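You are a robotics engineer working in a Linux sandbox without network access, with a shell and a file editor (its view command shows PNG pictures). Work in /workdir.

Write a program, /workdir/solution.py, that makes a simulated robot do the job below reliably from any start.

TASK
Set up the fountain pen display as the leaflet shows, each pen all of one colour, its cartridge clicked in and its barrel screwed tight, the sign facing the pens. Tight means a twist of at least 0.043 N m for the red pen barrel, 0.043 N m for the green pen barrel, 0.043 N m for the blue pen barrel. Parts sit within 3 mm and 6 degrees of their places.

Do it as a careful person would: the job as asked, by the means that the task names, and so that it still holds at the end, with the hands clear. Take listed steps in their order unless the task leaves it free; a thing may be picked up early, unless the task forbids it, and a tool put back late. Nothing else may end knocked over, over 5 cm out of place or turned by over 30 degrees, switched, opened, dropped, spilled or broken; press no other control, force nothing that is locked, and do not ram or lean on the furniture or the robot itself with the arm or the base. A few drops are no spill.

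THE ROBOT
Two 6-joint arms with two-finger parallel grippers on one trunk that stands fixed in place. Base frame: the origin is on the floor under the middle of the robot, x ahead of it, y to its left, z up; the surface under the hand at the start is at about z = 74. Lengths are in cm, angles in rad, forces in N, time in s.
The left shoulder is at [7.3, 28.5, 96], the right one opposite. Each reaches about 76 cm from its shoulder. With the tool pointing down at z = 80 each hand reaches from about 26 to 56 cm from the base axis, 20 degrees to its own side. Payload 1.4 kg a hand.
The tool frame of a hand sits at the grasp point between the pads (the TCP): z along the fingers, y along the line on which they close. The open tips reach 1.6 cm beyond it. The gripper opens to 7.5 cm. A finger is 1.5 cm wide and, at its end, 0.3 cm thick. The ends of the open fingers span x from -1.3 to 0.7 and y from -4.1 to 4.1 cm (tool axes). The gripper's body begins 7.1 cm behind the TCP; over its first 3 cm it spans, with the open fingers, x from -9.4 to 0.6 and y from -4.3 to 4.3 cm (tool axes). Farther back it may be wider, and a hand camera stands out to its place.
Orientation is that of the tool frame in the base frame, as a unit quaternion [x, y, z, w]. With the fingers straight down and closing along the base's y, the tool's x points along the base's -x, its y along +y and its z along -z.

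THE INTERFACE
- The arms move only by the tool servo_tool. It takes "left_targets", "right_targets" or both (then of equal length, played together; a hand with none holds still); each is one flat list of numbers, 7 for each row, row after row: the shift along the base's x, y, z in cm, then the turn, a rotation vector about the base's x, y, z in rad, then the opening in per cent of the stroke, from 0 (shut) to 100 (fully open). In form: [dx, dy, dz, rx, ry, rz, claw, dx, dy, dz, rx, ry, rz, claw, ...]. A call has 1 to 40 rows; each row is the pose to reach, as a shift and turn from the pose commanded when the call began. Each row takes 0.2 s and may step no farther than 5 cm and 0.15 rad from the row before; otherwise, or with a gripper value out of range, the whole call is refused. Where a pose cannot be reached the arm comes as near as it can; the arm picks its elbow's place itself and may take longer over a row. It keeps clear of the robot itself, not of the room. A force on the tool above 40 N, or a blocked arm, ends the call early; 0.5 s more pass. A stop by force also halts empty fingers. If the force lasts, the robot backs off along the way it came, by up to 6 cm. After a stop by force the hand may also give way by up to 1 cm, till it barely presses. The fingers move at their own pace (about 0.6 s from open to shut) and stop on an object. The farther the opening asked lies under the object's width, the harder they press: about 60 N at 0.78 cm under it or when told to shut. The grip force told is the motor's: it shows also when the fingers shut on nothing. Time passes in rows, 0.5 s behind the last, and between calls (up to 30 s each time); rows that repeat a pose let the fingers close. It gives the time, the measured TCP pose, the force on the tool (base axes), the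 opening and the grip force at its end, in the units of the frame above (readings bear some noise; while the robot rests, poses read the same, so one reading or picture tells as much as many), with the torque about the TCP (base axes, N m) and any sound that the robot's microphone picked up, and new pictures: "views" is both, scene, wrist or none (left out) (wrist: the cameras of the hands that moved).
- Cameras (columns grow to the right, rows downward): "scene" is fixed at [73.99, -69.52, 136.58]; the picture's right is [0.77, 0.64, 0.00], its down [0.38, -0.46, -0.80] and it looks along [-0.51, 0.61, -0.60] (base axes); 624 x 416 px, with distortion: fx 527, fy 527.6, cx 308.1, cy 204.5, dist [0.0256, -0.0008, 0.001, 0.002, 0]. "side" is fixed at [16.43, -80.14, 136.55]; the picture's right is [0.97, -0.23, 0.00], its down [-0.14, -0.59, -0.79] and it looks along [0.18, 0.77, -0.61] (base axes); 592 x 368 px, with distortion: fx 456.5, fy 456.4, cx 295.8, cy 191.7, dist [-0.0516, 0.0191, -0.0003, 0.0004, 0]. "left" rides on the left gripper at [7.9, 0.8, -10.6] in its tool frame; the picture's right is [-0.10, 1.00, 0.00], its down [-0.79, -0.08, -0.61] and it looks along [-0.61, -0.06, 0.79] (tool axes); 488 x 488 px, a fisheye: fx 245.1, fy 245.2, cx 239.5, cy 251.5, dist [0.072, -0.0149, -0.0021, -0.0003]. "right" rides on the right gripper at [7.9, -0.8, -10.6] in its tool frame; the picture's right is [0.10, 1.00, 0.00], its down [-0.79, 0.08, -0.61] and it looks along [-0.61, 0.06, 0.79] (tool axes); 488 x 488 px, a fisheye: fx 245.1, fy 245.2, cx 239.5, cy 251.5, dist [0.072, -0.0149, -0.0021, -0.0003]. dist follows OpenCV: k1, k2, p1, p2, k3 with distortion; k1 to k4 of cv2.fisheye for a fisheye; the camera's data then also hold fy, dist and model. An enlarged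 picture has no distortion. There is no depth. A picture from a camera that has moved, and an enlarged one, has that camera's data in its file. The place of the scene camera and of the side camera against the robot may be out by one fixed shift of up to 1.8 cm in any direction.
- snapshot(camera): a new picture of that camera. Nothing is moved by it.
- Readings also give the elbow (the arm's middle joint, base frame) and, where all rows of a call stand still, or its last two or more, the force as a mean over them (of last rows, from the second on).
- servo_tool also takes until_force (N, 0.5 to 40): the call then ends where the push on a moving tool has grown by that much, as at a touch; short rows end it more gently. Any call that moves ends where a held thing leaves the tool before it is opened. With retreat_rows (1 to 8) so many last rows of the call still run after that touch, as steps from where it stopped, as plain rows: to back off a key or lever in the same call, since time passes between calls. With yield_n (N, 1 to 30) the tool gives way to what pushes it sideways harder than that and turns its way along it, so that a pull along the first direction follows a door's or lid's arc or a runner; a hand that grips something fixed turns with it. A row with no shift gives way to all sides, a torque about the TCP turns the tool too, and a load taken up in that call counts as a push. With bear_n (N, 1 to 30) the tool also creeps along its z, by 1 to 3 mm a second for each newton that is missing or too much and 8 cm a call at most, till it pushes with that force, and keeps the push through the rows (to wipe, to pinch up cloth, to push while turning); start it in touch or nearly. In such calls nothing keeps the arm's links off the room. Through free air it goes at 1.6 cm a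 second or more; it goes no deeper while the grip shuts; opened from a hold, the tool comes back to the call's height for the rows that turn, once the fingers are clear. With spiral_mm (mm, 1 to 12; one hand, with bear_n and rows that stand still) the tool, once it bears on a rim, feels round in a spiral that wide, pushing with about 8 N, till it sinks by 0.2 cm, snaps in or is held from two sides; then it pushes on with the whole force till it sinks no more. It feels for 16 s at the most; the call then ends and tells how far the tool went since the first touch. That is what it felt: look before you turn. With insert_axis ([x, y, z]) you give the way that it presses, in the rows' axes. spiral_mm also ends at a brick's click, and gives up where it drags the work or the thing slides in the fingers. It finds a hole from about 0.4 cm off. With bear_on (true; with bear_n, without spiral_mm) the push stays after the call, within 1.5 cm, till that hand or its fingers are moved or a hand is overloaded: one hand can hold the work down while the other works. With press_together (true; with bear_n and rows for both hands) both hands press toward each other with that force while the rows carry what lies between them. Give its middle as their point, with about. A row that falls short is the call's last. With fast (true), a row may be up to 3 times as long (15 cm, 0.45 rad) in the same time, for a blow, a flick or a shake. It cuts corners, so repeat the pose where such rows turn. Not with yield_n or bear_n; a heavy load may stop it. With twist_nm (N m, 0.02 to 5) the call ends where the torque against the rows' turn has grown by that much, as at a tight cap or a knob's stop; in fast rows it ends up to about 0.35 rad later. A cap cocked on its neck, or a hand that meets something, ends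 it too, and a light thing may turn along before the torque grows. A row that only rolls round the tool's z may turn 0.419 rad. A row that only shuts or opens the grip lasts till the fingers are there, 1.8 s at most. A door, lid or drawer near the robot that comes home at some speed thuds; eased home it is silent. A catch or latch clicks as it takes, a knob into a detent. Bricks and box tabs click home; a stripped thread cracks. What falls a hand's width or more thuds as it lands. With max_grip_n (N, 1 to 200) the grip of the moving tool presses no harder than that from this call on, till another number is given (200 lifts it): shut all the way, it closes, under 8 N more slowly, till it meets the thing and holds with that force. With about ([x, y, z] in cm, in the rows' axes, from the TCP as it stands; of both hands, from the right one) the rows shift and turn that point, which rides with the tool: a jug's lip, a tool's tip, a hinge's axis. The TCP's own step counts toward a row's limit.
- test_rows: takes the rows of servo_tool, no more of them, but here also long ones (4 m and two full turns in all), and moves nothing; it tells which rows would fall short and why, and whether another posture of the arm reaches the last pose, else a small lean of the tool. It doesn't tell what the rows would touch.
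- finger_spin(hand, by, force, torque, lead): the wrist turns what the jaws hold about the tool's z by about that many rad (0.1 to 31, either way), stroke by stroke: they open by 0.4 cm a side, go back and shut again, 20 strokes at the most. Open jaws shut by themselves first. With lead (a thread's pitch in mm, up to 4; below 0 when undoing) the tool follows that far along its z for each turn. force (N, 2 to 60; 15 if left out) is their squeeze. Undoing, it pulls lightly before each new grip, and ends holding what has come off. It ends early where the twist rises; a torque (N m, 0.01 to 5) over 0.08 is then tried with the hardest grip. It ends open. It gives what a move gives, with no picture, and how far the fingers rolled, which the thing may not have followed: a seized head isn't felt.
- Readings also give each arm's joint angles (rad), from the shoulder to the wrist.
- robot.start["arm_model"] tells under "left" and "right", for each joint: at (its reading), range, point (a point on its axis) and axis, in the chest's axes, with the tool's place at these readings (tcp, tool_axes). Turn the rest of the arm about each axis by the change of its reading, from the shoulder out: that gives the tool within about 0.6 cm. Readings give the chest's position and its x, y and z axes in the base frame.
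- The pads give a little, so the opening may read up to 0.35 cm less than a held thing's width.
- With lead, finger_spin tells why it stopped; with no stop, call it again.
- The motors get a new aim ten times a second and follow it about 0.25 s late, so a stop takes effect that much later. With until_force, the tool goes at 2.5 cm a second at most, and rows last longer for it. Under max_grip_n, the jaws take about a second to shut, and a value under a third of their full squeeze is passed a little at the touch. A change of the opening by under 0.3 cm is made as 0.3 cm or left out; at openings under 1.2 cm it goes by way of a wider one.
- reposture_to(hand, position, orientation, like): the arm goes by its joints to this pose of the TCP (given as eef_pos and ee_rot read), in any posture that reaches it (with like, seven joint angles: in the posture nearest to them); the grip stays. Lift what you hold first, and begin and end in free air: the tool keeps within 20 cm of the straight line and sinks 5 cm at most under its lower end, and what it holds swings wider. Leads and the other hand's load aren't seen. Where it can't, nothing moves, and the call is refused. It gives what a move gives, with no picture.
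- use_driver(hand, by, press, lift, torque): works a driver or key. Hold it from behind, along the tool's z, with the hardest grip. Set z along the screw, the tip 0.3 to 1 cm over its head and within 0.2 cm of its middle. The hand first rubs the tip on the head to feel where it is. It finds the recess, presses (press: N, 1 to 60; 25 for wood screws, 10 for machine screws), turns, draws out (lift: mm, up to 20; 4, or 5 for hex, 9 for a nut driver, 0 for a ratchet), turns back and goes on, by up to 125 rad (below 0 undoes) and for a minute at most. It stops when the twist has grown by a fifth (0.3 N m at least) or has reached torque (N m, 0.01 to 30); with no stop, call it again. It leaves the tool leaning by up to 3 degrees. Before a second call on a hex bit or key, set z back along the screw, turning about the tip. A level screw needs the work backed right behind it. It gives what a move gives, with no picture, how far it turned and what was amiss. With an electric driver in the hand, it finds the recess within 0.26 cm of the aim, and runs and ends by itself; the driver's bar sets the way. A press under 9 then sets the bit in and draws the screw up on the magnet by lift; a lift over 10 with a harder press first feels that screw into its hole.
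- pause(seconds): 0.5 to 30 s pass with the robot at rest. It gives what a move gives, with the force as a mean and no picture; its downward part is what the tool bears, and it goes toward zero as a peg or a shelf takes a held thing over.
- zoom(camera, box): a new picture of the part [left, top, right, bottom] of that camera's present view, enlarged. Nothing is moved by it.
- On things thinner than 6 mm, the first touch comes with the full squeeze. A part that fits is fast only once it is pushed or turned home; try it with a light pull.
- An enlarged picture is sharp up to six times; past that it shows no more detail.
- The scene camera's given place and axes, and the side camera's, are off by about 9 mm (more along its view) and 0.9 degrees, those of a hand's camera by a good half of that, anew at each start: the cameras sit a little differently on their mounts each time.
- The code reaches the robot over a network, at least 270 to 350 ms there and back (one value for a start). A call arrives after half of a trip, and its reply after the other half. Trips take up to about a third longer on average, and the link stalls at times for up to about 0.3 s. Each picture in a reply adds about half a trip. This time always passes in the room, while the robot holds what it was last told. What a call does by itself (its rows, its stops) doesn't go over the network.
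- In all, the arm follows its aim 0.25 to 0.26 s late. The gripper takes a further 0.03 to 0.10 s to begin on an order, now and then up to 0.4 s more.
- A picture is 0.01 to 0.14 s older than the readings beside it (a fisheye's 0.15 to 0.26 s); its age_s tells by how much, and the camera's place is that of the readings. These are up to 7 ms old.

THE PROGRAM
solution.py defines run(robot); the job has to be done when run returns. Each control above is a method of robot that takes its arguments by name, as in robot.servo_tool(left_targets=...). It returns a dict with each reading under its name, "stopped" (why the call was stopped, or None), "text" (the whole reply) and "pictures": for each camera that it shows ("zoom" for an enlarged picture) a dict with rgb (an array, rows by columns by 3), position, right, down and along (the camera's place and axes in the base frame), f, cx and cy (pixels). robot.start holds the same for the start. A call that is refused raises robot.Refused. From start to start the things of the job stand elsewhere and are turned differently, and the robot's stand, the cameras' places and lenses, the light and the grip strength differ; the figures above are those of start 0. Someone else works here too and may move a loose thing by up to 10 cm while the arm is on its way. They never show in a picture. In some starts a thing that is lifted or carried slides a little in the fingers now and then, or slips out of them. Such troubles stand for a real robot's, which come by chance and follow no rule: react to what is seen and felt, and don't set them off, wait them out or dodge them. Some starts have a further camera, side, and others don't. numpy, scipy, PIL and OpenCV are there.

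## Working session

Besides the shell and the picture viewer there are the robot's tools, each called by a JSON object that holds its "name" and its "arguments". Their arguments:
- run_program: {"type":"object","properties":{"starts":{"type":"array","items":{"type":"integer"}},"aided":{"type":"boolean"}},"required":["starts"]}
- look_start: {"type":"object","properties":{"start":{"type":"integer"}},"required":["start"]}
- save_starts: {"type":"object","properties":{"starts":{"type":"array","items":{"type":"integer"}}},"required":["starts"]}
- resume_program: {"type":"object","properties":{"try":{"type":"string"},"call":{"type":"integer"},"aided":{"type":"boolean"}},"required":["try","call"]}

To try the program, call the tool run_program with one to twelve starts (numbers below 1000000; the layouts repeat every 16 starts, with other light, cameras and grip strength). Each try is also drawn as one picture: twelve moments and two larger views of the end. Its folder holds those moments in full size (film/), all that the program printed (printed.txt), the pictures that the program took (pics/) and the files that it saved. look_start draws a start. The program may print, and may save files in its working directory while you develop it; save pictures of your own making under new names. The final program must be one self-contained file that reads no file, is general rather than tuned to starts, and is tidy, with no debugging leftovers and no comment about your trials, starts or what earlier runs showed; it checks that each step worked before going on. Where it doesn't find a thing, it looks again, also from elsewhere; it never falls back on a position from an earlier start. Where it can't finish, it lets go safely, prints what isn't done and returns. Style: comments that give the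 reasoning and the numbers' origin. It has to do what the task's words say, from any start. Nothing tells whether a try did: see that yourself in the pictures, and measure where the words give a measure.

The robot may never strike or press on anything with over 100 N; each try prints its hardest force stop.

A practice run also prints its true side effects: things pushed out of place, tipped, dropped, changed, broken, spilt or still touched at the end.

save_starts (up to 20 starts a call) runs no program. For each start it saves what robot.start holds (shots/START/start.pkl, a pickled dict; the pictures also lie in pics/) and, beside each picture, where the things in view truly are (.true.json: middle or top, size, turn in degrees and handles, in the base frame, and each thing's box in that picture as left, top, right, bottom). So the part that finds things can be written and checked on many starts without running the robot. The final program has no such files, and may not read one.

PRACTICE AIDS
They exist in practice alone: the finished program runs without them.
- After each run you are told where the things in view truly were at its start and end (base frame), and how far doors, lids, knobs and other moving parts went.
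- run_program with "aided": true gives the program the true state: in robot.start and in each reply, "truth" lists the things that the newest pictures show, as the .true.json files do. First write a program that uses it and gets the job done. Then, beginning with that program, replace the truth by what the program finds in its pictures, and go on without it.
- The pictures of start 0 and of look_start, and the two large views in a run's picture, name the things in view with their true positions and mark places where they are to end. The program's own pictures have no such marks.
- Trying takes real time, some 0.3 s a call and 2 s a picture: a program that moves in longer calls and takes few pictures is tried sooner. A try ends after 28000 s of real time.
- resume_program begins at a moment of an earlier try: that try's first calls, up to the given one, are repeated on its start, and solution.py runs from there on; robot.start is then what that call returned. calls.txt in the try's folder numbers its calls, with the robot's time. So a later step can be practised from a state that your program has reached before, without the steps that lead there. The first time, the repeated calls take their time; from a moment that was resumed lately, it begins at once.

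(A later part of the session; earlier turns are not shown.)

```bash
cd /workdir && cat src/80_skills.py src/85_job.py
```

```text
# ----------------------------------------------------------------------------------------------
# Picking parts up, passing them from hand to hand, and setting them in place.
# ----------------------------------------------------------------------------------------------


class Hands(Lookout):
    def close_in(self, arm, goal, back, look, within):
        """Bring the tool to goal(), which shifts as look() improves the belief."""
        for attempt in range(4):
            target = goal()
            arm.come_down(target, back)
            if attempt and (arm.pose() - target)[:3, 3] @ unit(back) > 1.1:
                raise Trouble(f"something is in the way of the {arm.name} hand")
            look()
            miss = goal()[:3, 3] - arm.pose()[:3, 3]
            along = miss @ unit(back)
            if norm(miss - along * unit(back)) < within and abs(along) < 0.3:
                return

    def insist_on(self, arm, part, wide=False):
        """Look at a part with the hand's camera, first with the block that it stands in if `wide`.
        It must not be missing."""
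        block = [part.parent] if wide and isinstance(part.parent, Thing) else []
        if self.look(arm, block + [part], margin=7.0 if block else 2.0)[-1] is False and not self.seen_anyhow(part):
            raise Trouble(f"the {part.name} is not where it was")

    def shut_on(self, arm, part, grip):
        """Grip a part, and take it to lie between the pads."""
        arm.grip(0, 15 if grip.makeshift else part.squeeze)
        if not -0.4 < arm.gap - grip.width < (1.0 if grip.makeshift else 0.3):
            raise Trouble(f"the {arm.name} hand shut to {arm.gap:.2f} cm on the {part.name}")
        T = inv(arm.pose()) @ part.pose()
        T = about(PAD, pose(swing(T[:3, :3] @ part.face(T[1, :3], grip.width), EY))) @ T
        T[1, 3] = 0
        arm.held, roll = part, 0.1 if part.lies() else 0.02
        self.world.put(part, arm, T, np.zeros((6, 6)))
        self.world.belief.loosen(part.node, part.play(0.12) + variances(0, 0, 0, 0, 0, roll))

    def let_go(self, arm, spare=1.4):
        arm.held = None
        arm.grip(arm.gap + spare)

    def reach_for(self, arm, part, grip, opening):
        """Bring the open fingers down round a part. Returns how far up they are free of it again."""
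        def goal(height):
            return shift(z=height) @ self.planner.open_pose(part, grip, opening)

        self.park(self.world.other(arm))
        arm.opening, planned = opening, goal(0)
        over = part.corners()[:, 2].max() + 0.4 + lowest_tip(planned, opening, -EZ)
        self.travel(arm, arm.solve(goal(over + 3.5))[0])
        self.insist_on(arm, part, wide=True)
        if (part.parent is None and norm((goal(0) - planned)[:3, 3]) > 0.25
                and np.isinf(self.planner.rate_picks(arm, part, [grip], opening)[0])):
            raise Trouble(f"seen from near, the {part.name} needs another grip")
        self.planner.tried.append((arm, planned))
        self.close_in(arm, lambda: goal(over), 1.6 * EZ, lambda: self.insist_on(arm, part), (opening - grip.span) / 6)
        if part.lies():
            # The table sets the depth: the fingertips rest on it with about a newton.
            arm.move(shift(z=-0.4) @ part.grip_frame() @ grip.entry, 0.4, free=False)
        else:
            arm.move(goal(0), 0.5)
        return over

    def pick(self, arm, part, grip, opening):
        """Pick a part up from where it rests."""
        over = self.reach_for(arm, part, grip, opening)
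        self.shut_on(arm, part, grip)
        arm.move(shift(z=over + 2.5) @ arm.pose(), 0.5)
        self.check_hold(arm)

    def rise(self, arm, part):
        """Take the open fingers up off a part."""
        arm.move(shift(z=part.corners()[:, 2].max() + 1.5 + lowest_tip(arm.pose(), arm.gap, -EZ)) @ arm.pose(), 0.5)

    def check_hold(self, arm):
        """See how a part lies in the hand, as it may have slid."""
        part = arm.held
        if arm.gap < 0.15:
            raise Trouble(f"the {part.name} has slipped out of the hand")
        self.world.belief.loosen(part.node, part.play(0.05))
        self.insist_on(arm, part)

    def hand_over(self, giver, part):
        """Pass a part to the other hand. False if the hands find no way to meet."""
        taker, planner = self.world.other(giver), self.planner
        meetings = planner.meetings(part.node.value, giver.gap, part, planner.placings(taker, part))
        self.park(taker)
        for angles, grip in itertools.islice(planner.handovers(giver, part.node.value, giver.gap, meetings), 0, 200, 25):
            def goal(back):
                return part.pose() @ grip.T @ shift(z=-back)

            self.travel(giver, angles)
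            planner.tried.append((giver, giver.pose()))
            self.check_hold(giver)
            taker.opening = grip.width + 1.4
            over = 0.4 + lowest_tip(grip.T, 0, -EZ) + part.boxes[-1][2][2]
            close, room = taker.solve(np.array([goal(back) for back in np.linspace(over + 4, -0.5, 4)]))
            if room.min() > 0:
                way = self.way(taker, close[0])
                if taker.can_follow(np.vstack([way, close])):
                    break
        else:
            return False
        taker.follow(way)
        self.check_hold(giver)
        self.insist_on(taker, part)
        self.close_in(taker, lambda: goal(over), -1.6 * goal(0)[:3, 2], lambda: self.insist_on(taker, part), 0.15)
        self.close_in(taker, lambda: goal(0), -(over + 0.6) * goal(0)[:3, 2], lambda: self.insist_on(taker, part), 0.12)
        self.shut_on(taker, part, grip)
        self.let_go(giver, 1.0)
        giver.move(giver.pose() @ shift(z=-5), 0.5)
        self.check_hold(taker)
        return True

    def lay_down(self, arm):
        """Put what a hand holds on a free part of the table."""
        part = arm.held
        self.park(self.world.other(arm))
        self.travel(arm, arm.solve(shift(z=4) @ self.planner.free_place(arm, part))[0])
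        self.check_hold(arm)
        arm.move(shift(z=TABLE - 0.3 - part.corners()[:, 2].min()) @ arm.pose(), 0.4, free=False)
        self.let_go(arm)
        self.world.attach(part, None)
        self.rise(arm, part)
        if not (part.rest and self.sees(part)):
            self.find([part])

    def fetch(self, part):
        """Get a part into a hand that can set it in place. Returns that arm."""
        for _ in range(3):
            makeshift = False
            if part.parent not in self.world.arms:
                plan = self.planner.fetching(part) if part.known else None
                if plan is None:
                    raise OutOfReach(f"no hand can get at the {part.name}")
                self.pick(*plan)
                makeshift = plan[2].makeshift
            arm = part.parent
            if not makeshift and (part.held_by_end() and self.planner.best_seat(arm, part) is not None
                                  or self.hand_over(arm, part)):
                return part.parent
            if isinstance(part, Sign):  # lying flat, it could not be picked up again
                break
            self.lay_down(arm)
        raise Trouble(f"no hand gets a good hold of the {part.name}")

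    def sight(self, arm, part, wide):
        """See a held part and its seat together."""
        world = self.world
        things = [world.stand] + [thing for thing in self.planner.bases(part)[1:] if thing is not world.stand] + [part]
        points = np.vstack([part.corners(), apply(part.place(), part.entry * EZ)])
        seen = self.look(arm, things, points, 6.0 if wide else 2.0)
        if seen[0] is False:
            raise Trouble("the stand is not where it was")
        if seen[-1] is False and not self.seen_anyhow(part):
            raise Trouble(f"the {part.name} is not where it was")
        if wide:
            for eye in world.fixed:
                self.look(eye, things, points, 4.0)

    def set_in(self, arm, part):
        """Lower a held part into its seat, as far as it goes lightly."""
        self.park(self.world.other(arm))
        if not part.turn_for(self.planner.best_seat(arm, part)):
            raise Trouble(f"the {arm.name} hand cannot set the {part.name} in place")
        self.planner.tried.append((arm, part.tool_over(0)))
        self.travel(arm, arm.solve(part.tool_over(part.clear + 2.5))[0])
        self.check_hold(arm)
        self.sight(arm, part, True)
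        if isinstance(part, Rod):
            self.land(arm, part)
            self.settle(arm, part)
        else:
            self.slide_in(arm, part)

    def land(self, arm, rod):
        """Bring a rod down on the rim of its close fit, or with luck into that."""
        self.close_in(arm, lambda: rod.tool_over(rod.clear + 0.5), 1.5 * EZ, lambda: self.sight(arm, rod, True), 0.12)
        if isinstance(rod, Barrel):
            # With the cartridge inside it there is no room to swerve.
            arm.move(rod.tool_over(rod.clear - 0.9), 0.3, free=False)
            if rod.offset()[2] > rod.clear - 0.4:
                raise Trouble(f"the {rod.name} rests on the cartridge")
            arm.move(rod.tool_over(rod.entry - 0.2), 0.3, free=False)
            return
        if rod.clear > rod.entry:
            self.close_in(arm, lambda: rod.tool_over(rod.entry + 0.4), 1.3 * EZ, lambda: self.sight(arm, rod, False), 0.08)
        # Held up by the rim, a tilted hand slides off sideways, so it is aimed only just under it.
        arm.come_down(rod.tool_over(rod.entry - 0.2), 1.4 * EZ, free=False)

    def sunk(self, arm, rod):
        """Press lightly, and see whether a rod has gone in past the rim."""
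        arm.press([1, 2, 3, 3], rod.pose()[:3, 3])
        self.world.belief.loosen(rod.node, rod.play(0.04))
        self.sight(arm, rod, True)
        height = rod.offset()[2]
        log('height %.2f' % (height - rod.entry), rod.offset())
        if abs(height - rod.entry) < 0.25:
            self.world.touch(rod, rod.entry - 0.03)
        return height < rod.entry - 0.35

    def settle(self, arm, rod):
        """A rod's chamfer catches from about a millimetre off, which is as well as the arm can aim.
        So it is stirred round on the rim, under two newtons, till it drops in."""
        aim, part = np.zeros(2), np.linspace(0, 1, 31)[1:]
        for attempt in range(7):
            if self.sunk(arm, rod):
                return
            off = rod.offset()
            if norm(off[:2]) > 0.7 or off[2] > rod.entry + 0.5:
                break
            if isinstance(rod, Nib) and attempt % 2 and self.wriggle(arm, rod):
                continue
            # Where the last aim has left it shows how far the hand falls beside its aim.
            aim = np.clip(aim - 0.6 * off[:2], -0.4, 0.4)
            angle, radius = 6 * math.pi * part + math.atan2(off[1], off[0]), 0.28 * np.minimum(4 * part, 4 * (1 - part) / 3)
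            arm.push_along(np.array([shift(*aim + r * np.array([math.cos(a), math.sin(a)])) @ rod.tool_over(off[2])
                                     for a, r in zip(angle, radius)]), -2 * EZ, rod.pose()[:3, 3])
        raise Trouble(f"the {rod.name} does not go into its place")

    def wriggle(self, arm, nib):
        """A hexagon has five degrees of play. On the rim it is turned to and fro till it drops, in
        steps so short that it is not wrenched once it has. Tells whether it seems to have."""
        start, point, last = arm.pose(), nib.pose()[:3, 3], 0
        arm.grip(0, 25)
        for angle in (7, 14, 21, 7, -7, -14, -21, -7):
            poses = about(point, spin(2, np.linspace(last, angle, 5)[1:] * DEG)) @ start
            if np.isfinite(self.planner.rate(arm, poses, arm.gap, 0.1, self.planner.bases(nib))).all():
                arm.push_along(poses, -2.5 * EZ, point)
                last = angle
                if nib.offset()[2] < nib.entry - 0.3:
                    return True
        return False

    def slide_in(self, arm, part):
        """A square part has half a millimetre of play and no chamfer. So it leans, dips one corner
        well inside the hole, slides that against the two walls, and is stood up along them."""
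        def goal(way, height, inset, leans):
            corner = np.r_[way * part.boxes[0][2][:2], 0]
            lean = spin(2, way[0] * way[1] * leans[2]) @ spin(0, -way[1] * leans[0]) @ spin(1, way[0] * leans[1])
            return part.place() @ shift(*-way * inset, height) @ about(corner, lean) @ inv(part.node.value)

        def cost(way):
            T = goal(way, part.entry - 0.5, part.inset, part.leans)
            return self.planner.rate(arm, T[None], arm.gap, 2, self.planner.bases(part), self.planner.load(arm))[0]

        ways = sorted(map(np.array, itertools.product((-1, 1), repeat=2)), key=cost)
        for way in ([way for way in ways if cost(way) <= cost(ways[0]) + 1.5] * 4)[:4]:
            def hover():
                return goal(way, part.entry + 0.5, part.inset, part.leans)

            self.close_in(arm, hover, 1.5 * EZ, lambda: self.sight(arm, part, True), 0.12)
            arm.come_down(goal(way, part.entry - 0.25, part.inset, part.leans), 1.4 * EZ, free=False)
            # Each stage: rows, depth, what is left of the inset (x, y) and of the leans, force (x, y, down).
            stages = np.array([(0, 0.25, 1, 1, 1, 1, 1, 0, 0, 0), (3, 0.3, 1, 1, 1, 1, 1, 0, 0, 1.5),
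                               (7, 0.5, 1, 0, 1, 1, 0, 0, 2.5, 1.5), (6, 0.6, 0, 0, 0.6, 1, 0, 3, 2, 1.5),
                               (7, part.entry, 0, 0, 0.2, 0, 0, 2, 1, 3), (5, part.entry, 0, 0, 0, 0, 0, 0, 0, 4)])
            rows, place = np.cumsum(stages[:, 0]), part.place()
            steps = np.column_stack([np.interp(np.arange(1, rows[-1] + 1), rows, column) for column in stages.T[1:]])
            arm.push_along(np.array([goal(way, part.entry - s[0], s[1:3] * part.inset, s[3:6] * part.leans) for s in steps]),
                           steps[:, 6:] * np.r_[way, -1] @ place[:3, :3].T, place[:3, 3])
            arm.press([3, 1, 0], place[:3, 3])
            self.world.belief.loosen(part.node, part.play(0.15))
            self.sight(arm, part, True)
            heights = apply(inv(part.place()) @ part.pose(), rectangle(0, 0, 0, *part.boxes[0][2][:2]))[:, 2]
            log('corners', heights)
            if heights.max() < 0.6:
                return
            arm.move(shift(z=part.entry + 1) @ arm.pose(), 0.4)
            self.check_hold(arm)
        raise Trouble(f"the {part.name} does not go into its place")

    def push_home(self, arm, part):
        """Press a part down in its seat: a cartridge ever harder till it snaps in (at 5 to 25 N).
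        Tells whether it is home."""
        point, home, force = part.pose()[:3, 3], not isinstance(part, Cartridge), 5
        around = self.planner.obstacles(self.planner.bases(part))
        arm.press([3, 4, force, force] if home else [3, force], point)
        home = home or arm.heard()
        # The wrist bends under the push, which must not bring the hand down on anything.
        while not home and force < 30 and self.planner.clearance(arm, arm.angles()[None], arm.gap, around)[0] > 0.2:
            force += 2.5
            arm.press([force - 1, force], point)
            home = arm.heard()
        arm.press(np.r_[np.arange(force, 0, -3.0), 0, 0], point)
        return home

    def screw(self, barrel):
        """Screw a barrel tight in strokes about its axis, as few places let a hand stand upright.
        Returns the arm that did it."""
        nib = barrel.base

        def axis():
            return barrel.seats()[0] @ shift(z=-barrel.THREAD / 2)

        def sweep(a, b, step):
            part = np.linspace(0, 1, 4 + int(abs(b - a) / (step * DEG)))[1:]
            return axis() @ spin(2, a + (b - a) * (0.5 * part + 0.25 * (1 - np.cos(math.pi * part)))) @ grip.T

        def heading():
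            return last + wrap(yaw_of(inv(axis()) @ arm.pose() @ inv(grip.T)) - last - 2) + 2

        arc = self.planner.arc(barrel, axis())
        if arc is None:
            raise Trouble(f"no hand can turn the {barrel.name}")
        arm, grip, first, last = arc
        self.world.put(barrel, nib, inv(nib.pose()) @ axis(), barrel.play(0.1))
        self.reach_for(arm, barrel, Grip(spin(2, first) @ grip.T, grip.width, 0), grip.width + 1.4)
        # The stop lies at nearly twice the 0.043 N m asked for, and must come in two strokes running.
        # Under 20 N the pads slip at about 0.14 N m, well before the nib is wrenched round in its socket.
        stops, turns = 0, 0.0
        while stops < 2:
            if turns > 6:
                raise Trouble(f"the {barrel.name} does not get tight")
            if arm.opening == 0:
                arm.grip(grip.width + 1.4)
                arm.follow(arm.solve(sweep(heading(), first, 6))[0])
            arm.grip(0, 20 if turns < 3.7 else 28)
            if abs(arm.gap - grip.width) > 0.3:
                raise Trouble(f"the {barrel.name} is not between the fingers")
            arm.push_along(sweep(first, last, 5), -2 * EZ, axis()[:3, 3], twist_nm=0.08)
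            stops = stops + 1 if arm.reply["stopped"] else 0
            turns += (first - heading()) / (2 * math.pi)
            log('TW %.2f' % turns, stops)
        # The nib unit has been turned to the end of its five degrees of play, and is eased off that.
        arm.follow(arm.solve(sweep(heading(), heading() + 5 * DEG, 2))[0], free=False)
        self.let_go(arm)
        self.rise(arm, barrel)
        return arm


# ----------------------------------------------------------------------------------------------
# The job, in the leaflet's order: nib units, cartridges, barrels, then the sign and the ink.
# ----------------------------------------------------------------------------------------------


class Job(Hands):
    def __init__(self, robot):
        super().__init__(robot)
        self.done = []

    def stages(self):
        """The far pens come first, so that no hand has to reach over a finished one."""
        world = self.world
        colours = sorted(COLOURS, key=lambda colour: -min(
            norm(world.nibs[colour].seats()[0][:3, 3] - arm.chain.base[:3, 3]) for arm in world.arms))
        return [[parts[colour] for colour in colours]
                for parts in (world.nibs, world.cartridges, world.barrels)] + [[world.sign], [world.bottle]]

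    def inspect(self, arm, part, height=0.0):
        """See that a part sits in its place, `height` over its seat.

        One camera cannot tell a shift along its line of sight. But in the mouth of its seat a part
        has next to no room sideways, which leaves only its height to be judged.
        """
        world, seat = self.world, part.seat @ shift(z=height) @ spin(2, 2 * math.pi * part.turned / part.fold)
        world.put(part, part.base, seat, carried(shift(z=-part.close_fit), variances(0.04, 0.04, 0.4, 0.025, 0.025, 0.03)))
        self.sight(arm, part, True)
        off, lean = part.offset(), lean_of(inv(part.place()) @ part.pose())
        log('OFF', part.name, 'aside %.2f height %.2f lean %.1f' % (norm(off[:2]), off[2], lean / DEG))
        if norm(off[:2]) > 0.3 or off[2] > height + 0.2 or lean > 5.5 * DEG:
            raise Trouble(f"the {part.name} does not sit right")
        world.put(part, part.base, seat, variances(0.02, 0.02, 0.02, 0.01, 0.01, 0.03))

    def press_in(self, arm, part):
        home = self.push_home(arm, part)
        self.world.attach(part, part.base)
        self.let_go(arm)
        self.rise(arm, part)
        self.inspect(arm, part)
        if not home:
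            raise Trouble(f"the {part.name} does not click in")

    def install(self, part):
        """Take a part on from wherever it has got to."""
        if not part.known:
            raise OutOfReach(f"cannot find the {part.name}")
        if not (isinstance(part, Rod) and part.parent is part.base and norm(part.offset()) < part.entry + 0.5):
            arm = self.fetch(part)
            self.set_in(arm, part)
            self.press_in(arm, part)
        elif not (isinstance(part, Barrel) and part.offset()[2] < 0.3):
            # It is not lifted again, as it may already hold on to what it stands in.
            plan = self.planner.fetching(part)
            if plan is None:
                raise OutOfReach(f"no hand can get at the {part.name}")
            arm, _, grip, _ = plan
            self.reach_for(*plan)
            self.shut_on(arm, part, grip)
            self.settle(arm, part)
            self.press_in(arm, part)
        if isinstance(part, Barrel):
            self.inspect(self.screw(part), part, -part.THREAD)

    def back_off(self, arm):
        """Get a hand out of whatever it was at, opening it first if it holds nothing."""
        arm.read(self.world.robot.pause(seconds=0.5))
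        if arm.held is not None and (arm.gap < 0.15 or arm.held.parent is not arm):
            if arm.held.parent is arm:
                self.world.attach(arm.held, None)
            arm.held = None
        if arm.held is None and arm.opening == 0:
            arm.grip(arm.gap + 1.2)
        # What it seemed to sag may have been a push from something in its way.
        here, arm.sag = arm.pose(), np.zeros(6)
        up, back = shift(z=5) @ here, here @ shift(z=-5)
        ways = [up, back] if here[2, 3] < TABLE + 18 and self.world.other(arm).held is None else [back, shift(z=3) @ back]
        for goal in ways + [shift(z=2.5) @ here @ shift(z=-2.5), up, shift(x=3) @ up]:
            if arm.solve(goal)[1] > 0 and arm.can_follow(arm.line(goal)):
                return arm.move(goal, 0.5)

    def free_hands(self, keep=None):
        """Draw both hands back, and put down what they hold except `keep`."""
        for arm in sorted(self.world.arms, key=lambda arm: arm.held is not None):
            if not self.parked(arm):
                self.back_off(arm)
        for arm in self.world.arms:
            if arm.held not in (None, keep):
                self.lay_down(arm)

    def recover(self, part, attempt):
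        """After a trouble: free the hands, and find out anew where the stand and the part are."""
        world = self.world
        # A fresh grip may help, but a cartridge that is put down may roll, and the sign would fall flat.
        regrip = attempt == {Nib: 2, Barrel: 3, Bottle: 3, Cartridge: 4}.get(type(part))
        self.free_hands(None if regrip else part)
        self.follow_stand()
        if attempt == 3:
            for arm in world.arms:
                arm.unsettle(0.5)
                self.calibrate(arm)
        if part.parent not in world.arms and not (part.known and self.sees(part)):
            self.find([part])

    def try_to(self, step, *arguments):
        """Do a step. Returns the trouble that it ran into, if any."""
        try:
            step(*arguments)
        except (Trouble, self.world.robot.Refused) as trouble:
            log('TROUBLE', trouble)
            print(f"Trouble: {trouble}.")
            return trouble
        return None

    def persist(self, part):
        """Install a part, unless it is done or what must go in before it is not."""
        if part in self.done or not set(self.planner.bases(part)[1:]) <= {self.world.stand, *self.done}:
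            return
        for attempt in range(7):
            trouble = attempt and self.try_to(self.recover, part, attempt) or self.try_to(self.install, part)
            if trouble is None:
                self.done.append(part)
            if trouble is None or attempt and isinstance(trouble, OutOfReach):
                break
        self.planner.tried.clear()
        if trouble is not None:
            self.try_to(self.free_hands)

    def review(self):
        """See once more that nothing has been knocked out of its place since, and mend it if so."""
        world = self.world
        self.follow_stand()
        for part in (*world.barrels.values(), world.sign, world.bottle):
            if part in self.done and not (self.seen_anyhow(part) or self.sees(part)):
                self.done.remove(part)
                self.find([part])
                self.persist(part)

    def work(self):
        world = self.world
        if all(self.try_to(self.survey) for _ in range(3)):
            return
        for stage in self.stages():
            # A part may get free, or in reach, once the others of its stage are out of the way.
            for part in stage * 2:
                self.persist(part)
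            for part in stage:
                # Only the sign itself can be left to bar the way to a nib unit.
                if isinstance(part, Nib) and part not in self.done and norm(part.middle() - world.sign.middle()) < 16:
                    self.persist(world.sign)
                    self.persist(part)
        self.try_to(self.review)


def run(robot):
    job = Job(robot)
    job.work()
    for arm in job.world.arms:
        if arm.held is not None:
            job.try_to(job.lay_down, arm)
        job.try_to(job.park, arm)
    left = [thing.name for thing in job.world.things if isinstance(thing, Part) and thing not in job.done]
    print("Not done: " + ", ".join(left) + "." if left else "The display is set up.")
```

```bash
cd /workdir && cat src/70_plan.py src/50_arm.py
```

```text
# ----------------------------------------------------------------------------------------------
# Planning: which poses are free, and how to get from one to another.
# ----------------------------------------------------------------------------------------------

TABLE_TOP = [(HERE, (5, -90, 60), (110, 90, TABLE))]
# The robot's deck, post and shoulders, as large as its own guard takes them to be.
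TRUNK = [(HERE, (-20, -45, 77), (16.8, 45, 87)), (HERE, (-6, -5, 87), (5, 5, 150)),
         (HERE, (0, 23, 87), (13, 37, 100)), (HERE, (0, -37, 87), (13, -23, 100))]
UPPER_ARM = len(LIMBS[1])
ALL_LIMBS = sum(map(len, LIMBS.values()))


def ball_gaps(a, a_radii, b, b_radii):
    """The least gap between two sets of balls, or between stacks of such sets."""
    a, b = (np.asarray(p - (40, 0, 90), np.float32) for p in (a, b))
    square = (a * a).sum(-1)[..., :, None] + (b * b).sum(-1)[..., None, :] - 2 * a @ np.swapaxes(b, -1, -2)
    return (np.sqrt(np.maximum(square, 0)) - np.float32(a_radii[:, None] + b_radii)).min(axis=(-1, -2))


def load_balls(thing, T):
    """Balls that fill a thing held at T in the tool frame."""
    balls = np.vstack([fill(low, high, max(1.3, np.subtract(high, low).min() / 2.1)) for _, low, high in thing.boxes])
    return np.c_[apply(T, balls[:, :3]), balls[:, 3]]


class Planner:
    def __init__(self, world):
        self.world, self.random, self.unexplored = world, np.random.default_rng(0), []
        self.tried = []  # (arm, tool pose): after a trouble, other poses are preferred to these

    def obstacles(self, ignore=(), table=TABLE_TOP):
        things = self.world.known([*ignore, *(arm.held for arm in self.world.arms)])
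        return Boxes(table + TRUNK + self.unexplored + [box for thing in things for box in thing.placed_boxes()])

    def load(self, arm):
        return None if arm.held is None else load_balls(arm.held, arm.held.node.value)

    def clearance(self, arm, angles, gap, boxes, load=None, alone=False):
        """How far the arm stays from the boxes, from itself and from the other arm, for each posture."""
        centres, radii = arm.balls(angles, gap, load)
        room = (boxes.distance(centres[:, :-UPPER_ARM]) - radii[:-UPPER_ARM]).min(axis=1)
        # The camera and what the hand holds can swing against the arm's own long links.
        own = ball_gaps(centres[:, :-ALL_LIMBS - 7], radii[:-ALL_LIMBS - 7], centres[:, -UPPER_ARM - 2:], radii[-UPPER_ARM - 2:])
        own = np.minimum(own, ball_gaps(centres[:, -ALL_LIMBS - 5:-ALL_LIMBS - 4], radii[-ALL_LIMBS - 5:-ALL_LIMBS - 4],
                                        centres[:, -ALL_LIMBS + 2:], radii[-ALL_LIMBS + 2:]))
        room = np.minimum(room, own + 1.0)
        if not alone:
            other = self.world.other(arm)
            room = np.minimum(room, ball_gaps(centres, radii, *other.balls(other.angles(), other.gap, self.load(other))))
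        return room

    def rate(self, arm, poses, gap, lift, touched, load=None):
        """A cost for working at each tool pose, coming down on it from `lift` above; infinite where
        the arm cannot. It is meant to come close to the table and to the things in `touched`."""
        stations = [arm.solve(shift(z=height) @ poses) for height in np.linspace(0, lift, 2 + int(lift / 3))]
        room = np.minimum(stations[0][1], np.min([room for _, room in stations[1:]], axis=0) + 0.02)
        cost, ok = np.full(len(poses), np.inf), room > 0.02
        if ok.any():
            centres, radii = arm.balls(stations[0][0][ok], gap)
            close = Boxes(TABLE_TOP + [box for thing in touched[1:] for box in thing.placed_boxes()])
            ok[ok] = (close.distance(centres) - radii).min(axis=1) > 0
        if ok.any():
            boxes = self.obstacles(touched, [])
            clear = np.min([self.clearance(arm, angles[ok], gap, boxes, load, True) for angles, _ in stations], axis=0)
            cost[ok] = np.where(clear > 0, np.maximum(0.2 - room[ok], 0) * 8 + np.maximum(1 - clear, 0) ** 2 * 2, np.inf)
        return cost + self.staleness(arm, poses)

    def staleness(self, arm, poses):
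        """A cost for tool poses that are like one that has been tried."""
        return sum(1.2 * np.exp(-np.square((poses - T)[:, :3] / (0.5, 0.5, 0.5, 4)).sum(axis=(1, 2)))
                   for used, T in self.tried if used is arm)

    def rate_picks(self, arm, part, grips, opening):
        touched = [part] + ([] if part.parent is None else [part.parent])
        return self.rate(arm, np.array([self.open_pose(part, grip, opening) for grip in grips]), opening, 5, touched)

    def picks(self, arm, part):
        """The ways to pick a part up, as (cost, grip, opening to come with), best first."""
        grips, found = part.pick_grips(), {}
        # Where a wall is near, the fingers come with less to spare, at the risk of brushing the part.
        for (spare, risk), span in itertools.product(((1.5, 0), (0.9, 0.6), (0.5, 1.6)), {grip.span for grip in grips}):
            some = [grip for grip in grips if grip.span == span and found.get(grip, (np.inf,))[0] > grip.cost + risk + 0.3]
            if some:
                for grip, cost in zip(some, self.rate_picks(arm, part, some, span + spare)):
                    if cost + grip.cost + risk < found.get(grip, (np.inf,))[0]:
                        found[grip] = (cost + grip.cost + risk, grip, span + spare)
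        return sorted(found.values(), key=lambda pick: pick[0])

    @staticmethod
    def open_pose(part, grip, opening):
        """The tool's pose for a grip while the fingers are still open: one may rest on the table."""
        T = part.grip_frame() @ grip.entry
        return shift(z=max(0, TABLE + 0.05 + lowest_tip(T, opening, -EZ))) @ T

    def bases(self, part):
        """The part, and what it stands on and in once it is in place."""
        inside = [self.world.cartridges[part.colour]] if isinstance(part, Barrel) else []
        return [part, part.base, self.world.stand] + inside

    def placings(self, arm, part):
        """For each kind of grip with which the arm can set a part in place, the cost of that."""
        best = {}
        for width in {grip.width for grip in part.grips}:
            grips = [grip for grip in part.grips if grip.width == width]
            poses = part.seats()[0] @ np.array([grip.T for grip in grips])
            for grip, cost in zip(grips, self.rate(arm, poses, width + 1, part.clear + 2.5, self.bases(part))):
                if cost + grip.cost < best.get(grip.kind, np.inf):
                    best[grip.kind] = cost + grip.cost
        return best

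    def best_seat(self, arm, part):
        """Which of its like seats the held part can best be set in, or None."""
        poses = part.seats() @ inv(part.node.value)
        cost = self.rate(arm, poses, arm.gap + 1, part.clear + 2.5, self.bases(part), self.load(arm))
        cost += 0.3 * np.square(arm.solve(poses)[0][:, 4:] * (2, 1)).sum(axis=1)
        return int(cost.argmin()) if np.isfinite(cost.min()) else None

    def arc(self, barrel, axis):
        """The widest arc through which a hand can turn a barrel about an upright axis, or None:
        (arm, grip, heading to start from, heading to end at)."""
        arcs = []
        for arm, grip in itertools.product(self.world.arms, barrel.turning_grips):
            away = apply(inv(axis), arm.chain.base[:3, 3])
            headings = math.atan2(-away[1], -away[0]) + np.arange(-150, 151, 5) * DEG
            costs = self.rate(arm, axis @ spin(2, headings) @ grip.T, grip.width + 1.4, 5, self.bases(barrel))
            for first, count in itertools.product(range(len(costs)), range(4, 31)):
                some = costs[first:first + count + 1]
                if len(some) > count:
                    arcs.append((30 / count + some.max() + 0.5 * grip.cost, arm, grip, headings[first + count], headings[first]))
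        cost, *best = min(arcs, key=lambda arc: arc[0])
        return best if np.isfinite(cost) else None

    def meetings(self, held, gap, part, placings):
        """The grips, with their costs, by which a part held at `held` in one hand can be taken by
        the other, and then set in place."""
        own, found = hand_balls(gap + 0.8), []
        for grip in part.grips:
            beside = held @ grip.T
            # The robot's own guard keeps hands apart that point nearly the same way.
            if grip.kind in placings and (beside[2, 2] < math.cos(80 * DEG) or norm(beside[:3, 3]) > 8):
                balls = hand_balls(grip.width + 1.2)
                way = np.array([beside @ shift(z=-back) for back in (0, 2, 5)])
                clear = ball_gaps(apply(way, balls[:, :3]), balls[:, 3], own[:, :3], own[:, 3]).min()
                if clear > 0.2:
                    found.append((placings[grip.kind] + 2 * max(1.2 - clear, 0) + max(beside[2, 2] + 0.1, 0), grip))
        return sorted(found, key=lambda meeting: meeting[0])

    def fetching(self, part):
        """The best way to pick a part up so that it can be set in place: by this hand, by the other
        one, or after moving it into the open. (arm, part, grip, opening), or None."""
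        plans, placings = [], {arm: self.placings(arm, part) for arm in self.world.arms}
        for arm in self.world.arms:
            picks = self.picks(arm, part)
            plans += [(cost + placings[arm][grip.kind] - grip.cost / 2, arm, part, grip, opening)
                      for cost, grip, opening in picks if grip.kind in placings[arm]]
            for cost, grip, opening in picks:
                if cost + 2 > min([plan[0] for plan in plans], default=np.inf):
                    break
                if grip.makeshift:
                    plans.append((cost + 5, arm, part, grip, opening))
                elif meetings := self.meetings(inv(grip.T), grip.width, part, placings[self.world.other(arm)]):
                    plans.append((cost + 2 + meetings[0][0], arm, part, grip, opening))
        return min(plans, key=lambda plan: plan[0])[1:] if plans else None

    def free_place(self, arm, part):
        """A tool pose at which the held part rests on bare table, as nearly as the hand lets it."""
        x, y, yaw, roll, lean = grid(np.arange(32, 57, 6), arm.chain.base[1, 3] + np.arange(-32, 17, 6),
                                     *[np.arange(8) * math.pi / 4] * 2, np.array([0, 15, 30, 50, 90]) * DEG)
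        poses = spin(2, yaw) @ spin(1, -lean) @ pose(part.resting(0, 0, 0)[:3, :3]) @ spin(2, roll)
        corners = apply(poses, np.vstack([box_corners(low, high) for _, low, high in part.boxes]))
        poses[:, :3, 3] = np.c_[x, y, np.full(len(x), TABLE)] - np.c_[corners.mean(axis=1)[:, :2], corners[..., 2].min(axis=1)]
        tools = poses @ inv(part.node.value)
        around = self.obstacles(table=[]).distance(np.c_[x, y, np.full(len(x), TABLE + 1)])
        cost = (3 * np.abs(lean - part.rest) + np.maximum(8 - around, 0) + 2 * np.maximum(9 - self.world.inland(x, y), 0)
                + 0.02 * np.abs(y - arm.chain.base[1, 3]) + 0.08 * np.abs(x - 40))
        for some in np.array_split(np.argsort(cost), 24):
            total = cost[some] + self.rate(arm, tools[some], arm.gap + 1.4, 4, [part])
            if np.isfinite(total.min()):
                return tools[some[total.argmin()]]
        raise Trouble(f"no place to put the {part.name} down")

    def handovers(self, giver, held, gap, meetings):
        """Where the hands can meet: yields the giver's angles and the taker's grip, best first."""
        if not meetings:
            return
        taker, meetings = self.world.other(giver), meetings[:60]
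        beside = np.array([held @ grip.T for _, grip in meetings])
        x, y, z, heading, tilt, roll = grid((31, 38, 44, 50), (-10, 0, 10), (82, 88, 94), np.arange(-90, 91, 22.5) * DEG,
                                            np.arange(-15, 91, 15) * DEG, np.arange(-90, 91, 30) * DEG)
        poses = placed(aimed(heading + np.arctan2(y - giver.chain.base[1, 3], x - 6), tilt) @ spin(2, roll), np.c_[x, y, z])
        angles, room = giver.solve(poses)
        poses, angles, room = (v[room > 0.12] for v in (poses, angles, room))
        boxes, options = self.obstacles(), []
        # Should the part fall, it is to fall only a little way, and on bare table.
        below = self.obstacles(table=[]).distance(poses[:, :3, 3] * (1, 1, 0) + (0, 0, TABLE + 1))
        given = (np.maximum(0.3 - room, 0) * 4 + 0.05 * (poses[:, 2, 3] - 82) + 0.08 * np.maximum(6 - below, 0)
                 + 0.15 * np.maximum(7 - self.world.inland(*poses[:, :2, 3].T), 0) + self.staleness(giver, poses))
        for k, (cost, _) in enumerate(meetings):
            room = np.minimum(taker.solve(poses @ beside[k])[1], taker.solve(poses @ beside[k] @ shift(z=-6))[1])
            total = np.where(room > 0.1, cost + given + np.maximum(0.3 - room, 0) * 4, np.inf)
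            options += [(total[n], n, k) for n in np.argsort(total)[:150] if np.isfinite(total[n])]
        options.sort()
        for first in range(0, len(options), 60):
            _, n, k = (np.array(v) for v in zip(*options[first:first + 60]))
            back = giver.solve(poses[n] @ shift(z=-4))[0]
            ok = np.minimum(*(self.clearance(giver, q, gap + 1.5, boxes, None, True) for q in (angles[n], back))) > 1.5
            mine, radii = giver.balls(angles[n], gap)
            for distance in (0, 6):
                q = taker.solve(poses[n] @ beside[k] @ shift(z=-distance))[0]
                theirs = taker.balls(q, 3.0)[0]
                ok &= self.clearance(taker, q, 3.0, boxes, None, True) > 1.5
                # The robot's guard goes by the joints' readings, which are some centimetres out.
                ok &= (Boxes(TRUNK).distance(taker.balls(taker.readings(q, 2), 3.0)[0][:, :-UPPER_ARM])
                       - radii[:-UPPER_ARM]).min(axis=1) > 3
                ok &= ball_gaps(mine[:, -ALL_LIMBS:], radii[-ALL_LIMBS:], theirs, radii) > 2.5
                ok &= ball_gaps(theirs[:, -ALL_LIMBS:], radii[-ALL_LIMBS:], mine, radii) > 2.5
            for a, b in zip(n[ok], k[ok]):
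                yield angles[a], meetings[b][1]

    def route(self, arm, goal):
        """Postures between which the joints can sweep freely, ending at the goal."""
        boxes, load, start = self.obstacles(), self.load(arm), arm.angles()
        gap = max(arm.gap, arm.opening)
        ends = self.clearance(arm, np.array([start, goal]), gap, boxes, load)
        tips = arm.chain.fk(np.array([start, goal]))
        stops = [start, goal]
        for T, way in itertools.product(tips, ((0, 0, 4), (0, 0, 9))):
            for back in (0, 4, 9):
                angles, room = arm.solve(shift(*way) @ T @ shift(z=-back))
                stops += [angles] if room > 0 else []
        for margin, extra in ((2.0, 25), (1.2, 90), (0.5, 200)):
            spots = self.random.uniform((24, -45, 86), (52, 45, 106), (8 * extra, 3))
            angles, room = arm.solve(placed(aimed(*self.random.uniform((-2.6, -0.2), (2.6, 0.9), (8 * extra, 2)).T), spots))
< truncated lines 236-242 >
...3, 3] - tips[:, :3, 3], axis=2)
                need = np.minimum(margin, (ends - 0.1 + 0.15 * away).min(axis=1))
                return bool(np.all(self.clearance(arm, path, gap, boxes, load) >= need))

            length = np.abs(nodes[:, None] - nodes) @ (3, 2, 2, 1, 1, 0.6) + 0.3
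            checked = set()
            for _ in range(4 * extra):
                before = dijkstra(length, indices=1, return_predecessors=True)[1]
                if before[0] < 0:
                    break
                way = [0]
                while way[-1] != 1:
                    way.append(before[way[-1]])
                for a, b in zip(way, way[1:]):
                    if (a, b) not in checked and not free(nodes[a], nodes[b]):
                        length[a, b] = length[b, a] = np.inf
                        break
                    checked.add((a, b))
                else:
                    return nodes[way]
        raise Trouble(f"no free way for the {arm.name} arm")

    def viewpoint(self, arm, point, ignore=(), distance=22, unlike=(), lowest=0, steep=False, bent=False):
        """Angles from which the hand's camera sees a point, or None.

        The view should be near, steep, and from another side than the directions in `unlike`.
        With `bent` the elbow is well bent, so that the joints' errors are easy to tell apart.
        """
        heading, tilt, far, slant = grid(np.arange(-170, 171, 20) * DEG, np.arange(-15, 61, 15) * DEG,
                                         distance * np.array([1, 1.3, 1.7, 2.2]), (-0.35, 0.05))
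        R = aimed(heading, tilt)
        # The point is to lie ahead of the fingertips in the picture, where no part of the hand is.
        ray = unit(np.c_[slant, np.zeros(len(slant)), np.ones(len(slant))])
        poses = placed(R, point - np.einsum("nij,nj->ni", R[:, :3, :3], arm.mount.value[:3, 3] + far[:, None] * ray))
        angles, room = arm.solve(poses)
        sight = np.einsum("nij,nj->ni", R[:, :3, :3], ray)
        cost = far / distance + slant + 3 * np.maximum(0.3 - room, 0) + 0.12 * np.abs(angles - arm.angles()).sum(axis=1)
        cost += 6 * (sight[:, 2] + 1) if steep else 2 * np.maximum(sight[:, 2] + 0.8, 0)
        cost += 20 * bent * np.maximum(0.95 - angles[:, 2] - arm.chain.bend, 0)
        for direction in unlike:
            cost += 6 * np.maximum(sight @ direction - 0.7, 0)
        boxes = self.obstacles()
        hiding = Boxes(TRUNK + [box for thing in self.world.known(ignore) for box in thing.placed_boxes()])
        order = [k for k in np.argsort(cost) if room[k] > 0.03 and poses[k, 2, 3] > lowest and sight[k, 2] < -0.35][:120]
        if order:
            for k, clear in zip(order, self.clearance(arm, angles[order], arm.gap, boxes, self.load(arm))):
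                if clear > 2 and not hiding.hide(point[None], point - far[k] * sight[k], 0.2)[0]:
                    return angles[k]
        return None


# ----------------------------------------------------------------------------------------------
# An arm: moving it exactly in spite of soft joints, and knowing where its hand truly is.
# ----------------------------------------------------------------------------------------------


class Trouble(Exception):
    """A step did not go as planned; the job looks again and tries anew."""


class OutOfReach(Trouble):
    """Trying anew is of no use till something else has been moved."""


class Arm:
    # Measured on the joints: stiffness (N m / rad), the lag by sliding friction, and the play
    # between motor and link (rad).
    STIFFNESS = np.array([80, 80, 80, 10, 10, 10.0])
    FRICTION = np.array([4, 8, 5, 5, 6, 5]) * 1e-3
    PLAY = np.array([3, 0.5, 2.5, 2.5, 2, 0.5]) * 1e-3
    # What the readings miss beyond a fixed offset drifts with the posture, by about this much.
    DRIFT = np.array([2, 3, 3, 4, 3, 3]) * 1e-3
    # Measured with the cameras: the joints read up to 8 degrees off. The readings make up for most
    # of that as if the arm's foot stood up to 2 cm aside, but by no more than 0.13 rad in any joint.
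    ERRORS = (variances(*np.array([2, 2, 2, 3.5, 2.5, 4]) * DEG), variances(1.1, 0.7, 0.6, 0.01, 0.016, 0.012),
              0.15 ** 2 + variances(*[0.05] * 6))

    def __init__(self, robot, side, belief):
        self.robot, self.name, self.belief = robot, side, belief
        self.chain = Chain(robot.start, side)
        self.lens = View(robot.start["pictures"][side])
        self.q = (np.array(robot.start["arm_model"][side]["at"])[Chain.JOINTS] - self.chain.zero) * self.chain.sign
        self.told_mount = inv(self.chain.fk(self.q)) @ self.lens.told
        self.offset, self.foot, self.cap = (belief.add(np.zeros(6), spread) for spread in self.ERRORS)
        self.drift = belief.add(np.zeros(6), variances(*self.DRIFT))
        self.mount = belief.add(self.told_mount, variances(0.4, 0.4, 0.4, 0.007, 0.007, 0.007))
        self.aim, self.sag, self.heading, self.slack = self.q.copy(), np.zeros(6), np.zeros(6), np.zeros(6)
        self.gap = self.opening = STROKE
        self.held, self.reply = None, robot.start

    # Where it is.

    def error(self, q):
        """How far the links stand off the readings q."""
        fixed = self.offset.value
        back = self.chain.carry(q + fixed, self.foot.value - np.r_[np.zeros(5), fixed[0]])
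        excess = np.abs(back / (0.13 * np.exp(self.cap.value))).max(axis=-1, keepdims=True)
        return fixed + self.drift.value + back / np.maximum(excess, 1)

    def unsettle(self, share):
        """Doubt what has been learnt about the joints again, by a share of the first doubt."""
        for node, spread in zip((self.offset, self.foot, self.cap), self.ERRORS):
            self.belief.loosen(node, share ** 2 * spread)

    def readings(self, angles, rounds=8):
        """What the motors read when the links stand at these angles."""
        q = angles - self.offset.value
        for _ in range(rounds):
            q = angles - self.error(q)
        return q

    def angles(self):
        return self.q + self.slack + self.error(self.q)

    def pose(self):
        return self.chain.fk(self.angles())

    def camera(self):
        return self.pose() @ self.mount.value

    def nodes(self):
        return [self.offset, self.foot, self.cap, self.drift]

    def camera_nodes(self):
        return self.nodes() + [self.mount]

    def solve(self, T):
        """The links' true angles for tool poses, and the room left to their and the motors' limits."""
        angles = self.chain.ik(T)
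        return angles, np.minimum(self.chain.room(angles) + 0.03, self.chain.room(self.readings(angles, 2)))

    def balls(self, angles, gap, load=None):
        """The centres and radii of the balls that fill the hand with its load, then the limbs."""
        frames = self.chain.frames(angles)
        groups = [(frames[6], hand_balls(gap) if load is None else np.vstack([load, hand_balls(gap)]))]
        groups += [(frames[k], np.array(LIMBS[k])) for k in (3, 2, 1)]
        return (np.concatenate([apply(T, b[:, :3]) for T, b in groups], axis=-2),
                np.concatenate([b[:, 3] for _, b in groups]))

    def hulls(self):
        centres, radii = self.balls(self.angles(), self.gap)
        cube = box_corners((-0.8,) * 3, (0.8,) * 3)
        count = 5 + sum(map(len, LIMBS.values()))
        return ([apply(self.pose(), corners) for corners in hand_hulls(self.gap)],
                [c + r * cube for c, r in zip(centres[-count:], radii[-count:])])

    def read(self, reply):
        """The joint readings are noisy but the tool's place is not, so that place corrects them."""
        q = (np.array(reply[self.name + "_joint angles"])[Chain.JOINTS] - self.chain.zero) * self.chain.sign
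        place = self.chain.fk(q)[:3, 3]
        J = self.chain.jacobian(q, place)[:3]
        self.q = q + J.T @ np.linalg.solve(J @ J.T + 25 * np.eye(3), reply[self.name + "_eef_pos"] - place)
        self.gap, self.reply = reply[self.name + "_finger_gap"], reply

    def note_picture(self, view):
        self.q = self.chain.ik(view.told @ inv(self.told_mount))

    # Moving it.

    def rows(self, aims):
        start, rows, turn = self.chain.fk(self.aim), [], np.zeros(3)
        for T in self.chain.fk(aims):
            # Past half a turn the rotation vector has to go on growing, not flip over.
            short = rotvec(T[:3, :3] @ start[:3, :3].T)
            turn = short if norm(short - turn) < 3 else short - 2 * math.pi * unit(short)
            rows += [*(T[:3, 3] - start[:3, 3]), *turn, 100 * self.opening / STROKE]
        return {self.name + "_targets": [float(v) for v in rows]}

    def send(self, aims, **options):
        """Play the motors' aims, one a row. Any stop but an asked-for one on twist is a trouble."""
        for first in range(0, len(aims), 40):
            chunk, before = np.array(aims[first:first + 40]), self.q
            self.read(self.robot.servo_tool(**self.rows(chunk), **options))
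            self.aim = chunk[-1]
            self.age(np.abs(self.q - before).max())
            if self.reply["stopped"] or "short by" in self.reply["text"]:
                # The robot now counts its rows from where the tool stands.
                self.aim, self.sag = self.q, np.zeros(6)
                if "twist_nm" in options and "torque" in (self.reply["stopped"] or ""):
                    return
                raise Trouble(f"the {self.name} arm did not get there: {self.reply['stopped'] or 'no room'}")

    def age(self, moved):
        keep = math.exp(-moved / 0.8 - (0.02 if moved > 0.003 else 0.001))
        self.drift.value = self.drift.value * keep
        self.belief.loosen(self.drift, variances(*self.DRIFT) * (1 - keep ** 2), keep)
        self.belief.loosen(self.cap, variances(*[0.03] * 6) * (1 - keep ** 2))
        if self.held is not None:
            self.belief.loosen(self.held.node, variances(0.005, 0.002, 0.005, 0.0005, 0.001, 0.0005))

    def follow(self, path, push=0.0, free=True, **options):
        """Take the links along a path of true angles, one point a row.

        Each motor is aimed ahead by its friction and play. `push` is a further aim (for each row
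        or for all) that makes the hand press. Only a free move tells how the arm sags.
        """
        last, aims = self.angles(), []
        push = np.broadcast_to(push, (len(path), 6))
        for angles, extra in zip(path, push):
            step = angles - last
            self.heading = np.where(np.abs(step) > 4e-4, np.sign(step), self.heading)
            self.slack = np.where(np.abs(step) > 4e-4, -self.heading * self.PLAY, self.slack)
            aims.append(self.readings(angles - self.slack) + self.heading * self.FRICTION + self.sag + extra)
            last = angles
        travelled = np.abs(np.diff(np.vstack([self.angles(), path]), axis=0)).sum(axis=0)
        self.send(self.spaced(aims), **options)
        if free:
            self.sag += np.where(travelled > 0.012, 0.7 * np.clip(last - self.angles(), -0.025, 0.025), 0)

    def spaced(self, aims):
        """Put in rows wherever a step would pass the servo's limit of 5 cm and 0.15 rad."""
        out = [self.aim]
        for aim in aims:
            step, last = np.abs(gap_between(self.chain.fk(out[-1]), self.chain.fk(aim))), out[-1]
            n = 1 + int(max(norm(step[:3]) / 4.2, norm(step[3:]) / 0.125))
            out += [last + (aim - last) * k / n for k in range(1, n + 1)]
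        return out[1:]

    def sweep(self, a, b):
        """A path by the joints that starts and ends gently, so that the servo cuts no corner."""
        length = np.linalg.norm(np.diff(self.chain.fk(np.linspace(a, b, 8))[:, :3, 3], axis=0), axis=1).sum()
        n = 2 + int(max(length / 2.8, np.abs(b - a).max() / 0.1))
        part = np.arange(1, n + 1) / n
        return a + np.outer(0.5 * part + 0.25 * (1 - np.cos(math.pi * part)), b - a)

    def line(self, goal, start=None, step=0.6):
        """A straight path of the tool, `step` cm a row."""
        start = self.pose() if start is None else start
        way = gap_between(start, goal)
        n = 1 + int(max(norm(way[:3]), 12 * norm(way[3:])) / step)
        path, room = self.solve(np.array([nudge(start, way * k / n) for k in range(1, n + 1)]))
        if room.min() < -0.05:
            raise Trouble(f"the {self.name} arm cannot reach along its way")
        return path

    def move(self, goal, step=0.6, free=True):
        self.follow(self.line(goal, step=step), free=free)

    def come_down(self, goal, back, free=True):
        """Arrive at a pose from `back` (a shift) before it, with every joint sliding as it stops.

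        A joint that has stuck jumps by some millimetres at the hand when it breaks loose, but
        one that slides stops within half a millimetre of where it did before. So a joint that
        would hardly move on the way in is first drawn back a little.
        """
        start = shift(*back) @ goal
        path = self.line(goal, start, 0.4)
        first = self.solve(start)[0]
        way = path[-1] - first
        swerve = np.where(way < -0.003, 1, -1) * np.maximum(0.014 - np.abs(way), 0)
        fade = np.clip(1 - np.arange(1, len(path) + 1) / max(1, len(path) - 1), 0, 1)
        lead = self.line(start, step=0.9)
        lead[-1] += swerve
        self.follow(np.vstack([lead, lead[-1:], path + np.outer(fade, swerve)]), free=free)

    def bend_for(self, force, point, angles=None):
        """The further aim with which the springy joints press with a force at a point."""
        J = self.chain.jacobian(self.angles() if angles is None else angles, point)
        return J[:3].T @ force / 100 / self.STIFFNESS

    def press(self, forces, point):
        """Stay where the hand is and push down at a point, with one force for each row."""
        self.follow(np.tile(self.angles(), (len(forces), 1)), np.outer(forces, self.bend_for(-EZ, point)), False)

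    def push_along(self, poses, forces, point, **options):
        """Go through tool poses, one a row, pressing at a point with a force for each."""
        path, room = self.solve(poses)
        if room.min() < -0.05:
            raise Trouble(f"the {self.name} arm cannot reach along its way")
        forces = np.broadcast_to(forces, (len(path), 3))
        self.follow(path, [self.bend_for(force, point, angles) for force, angles in zip(forces, path)], False, **options)

    def heard(self):
        return "heard:" in self.reply["text"] and any(word in self.reply["text"] for word in ("snap", "click"))

    def grip(self, opening, force=200):
        self.opening = float(np.clip(opening, 0, STROKE))
        self.send([self.aim] * (2 if opening > 0 else 4), max_grip_n=force)

    def can_follow(self, path):
        """Whether the robot's own guard lets the arm along a path."""
        aims = self.readings(path[::-1][::1 + len(path) // 40][::-1]) + self.sag
        return "fall short" not in self.robot.test_rows(**self.rows(aims))["text"]
```

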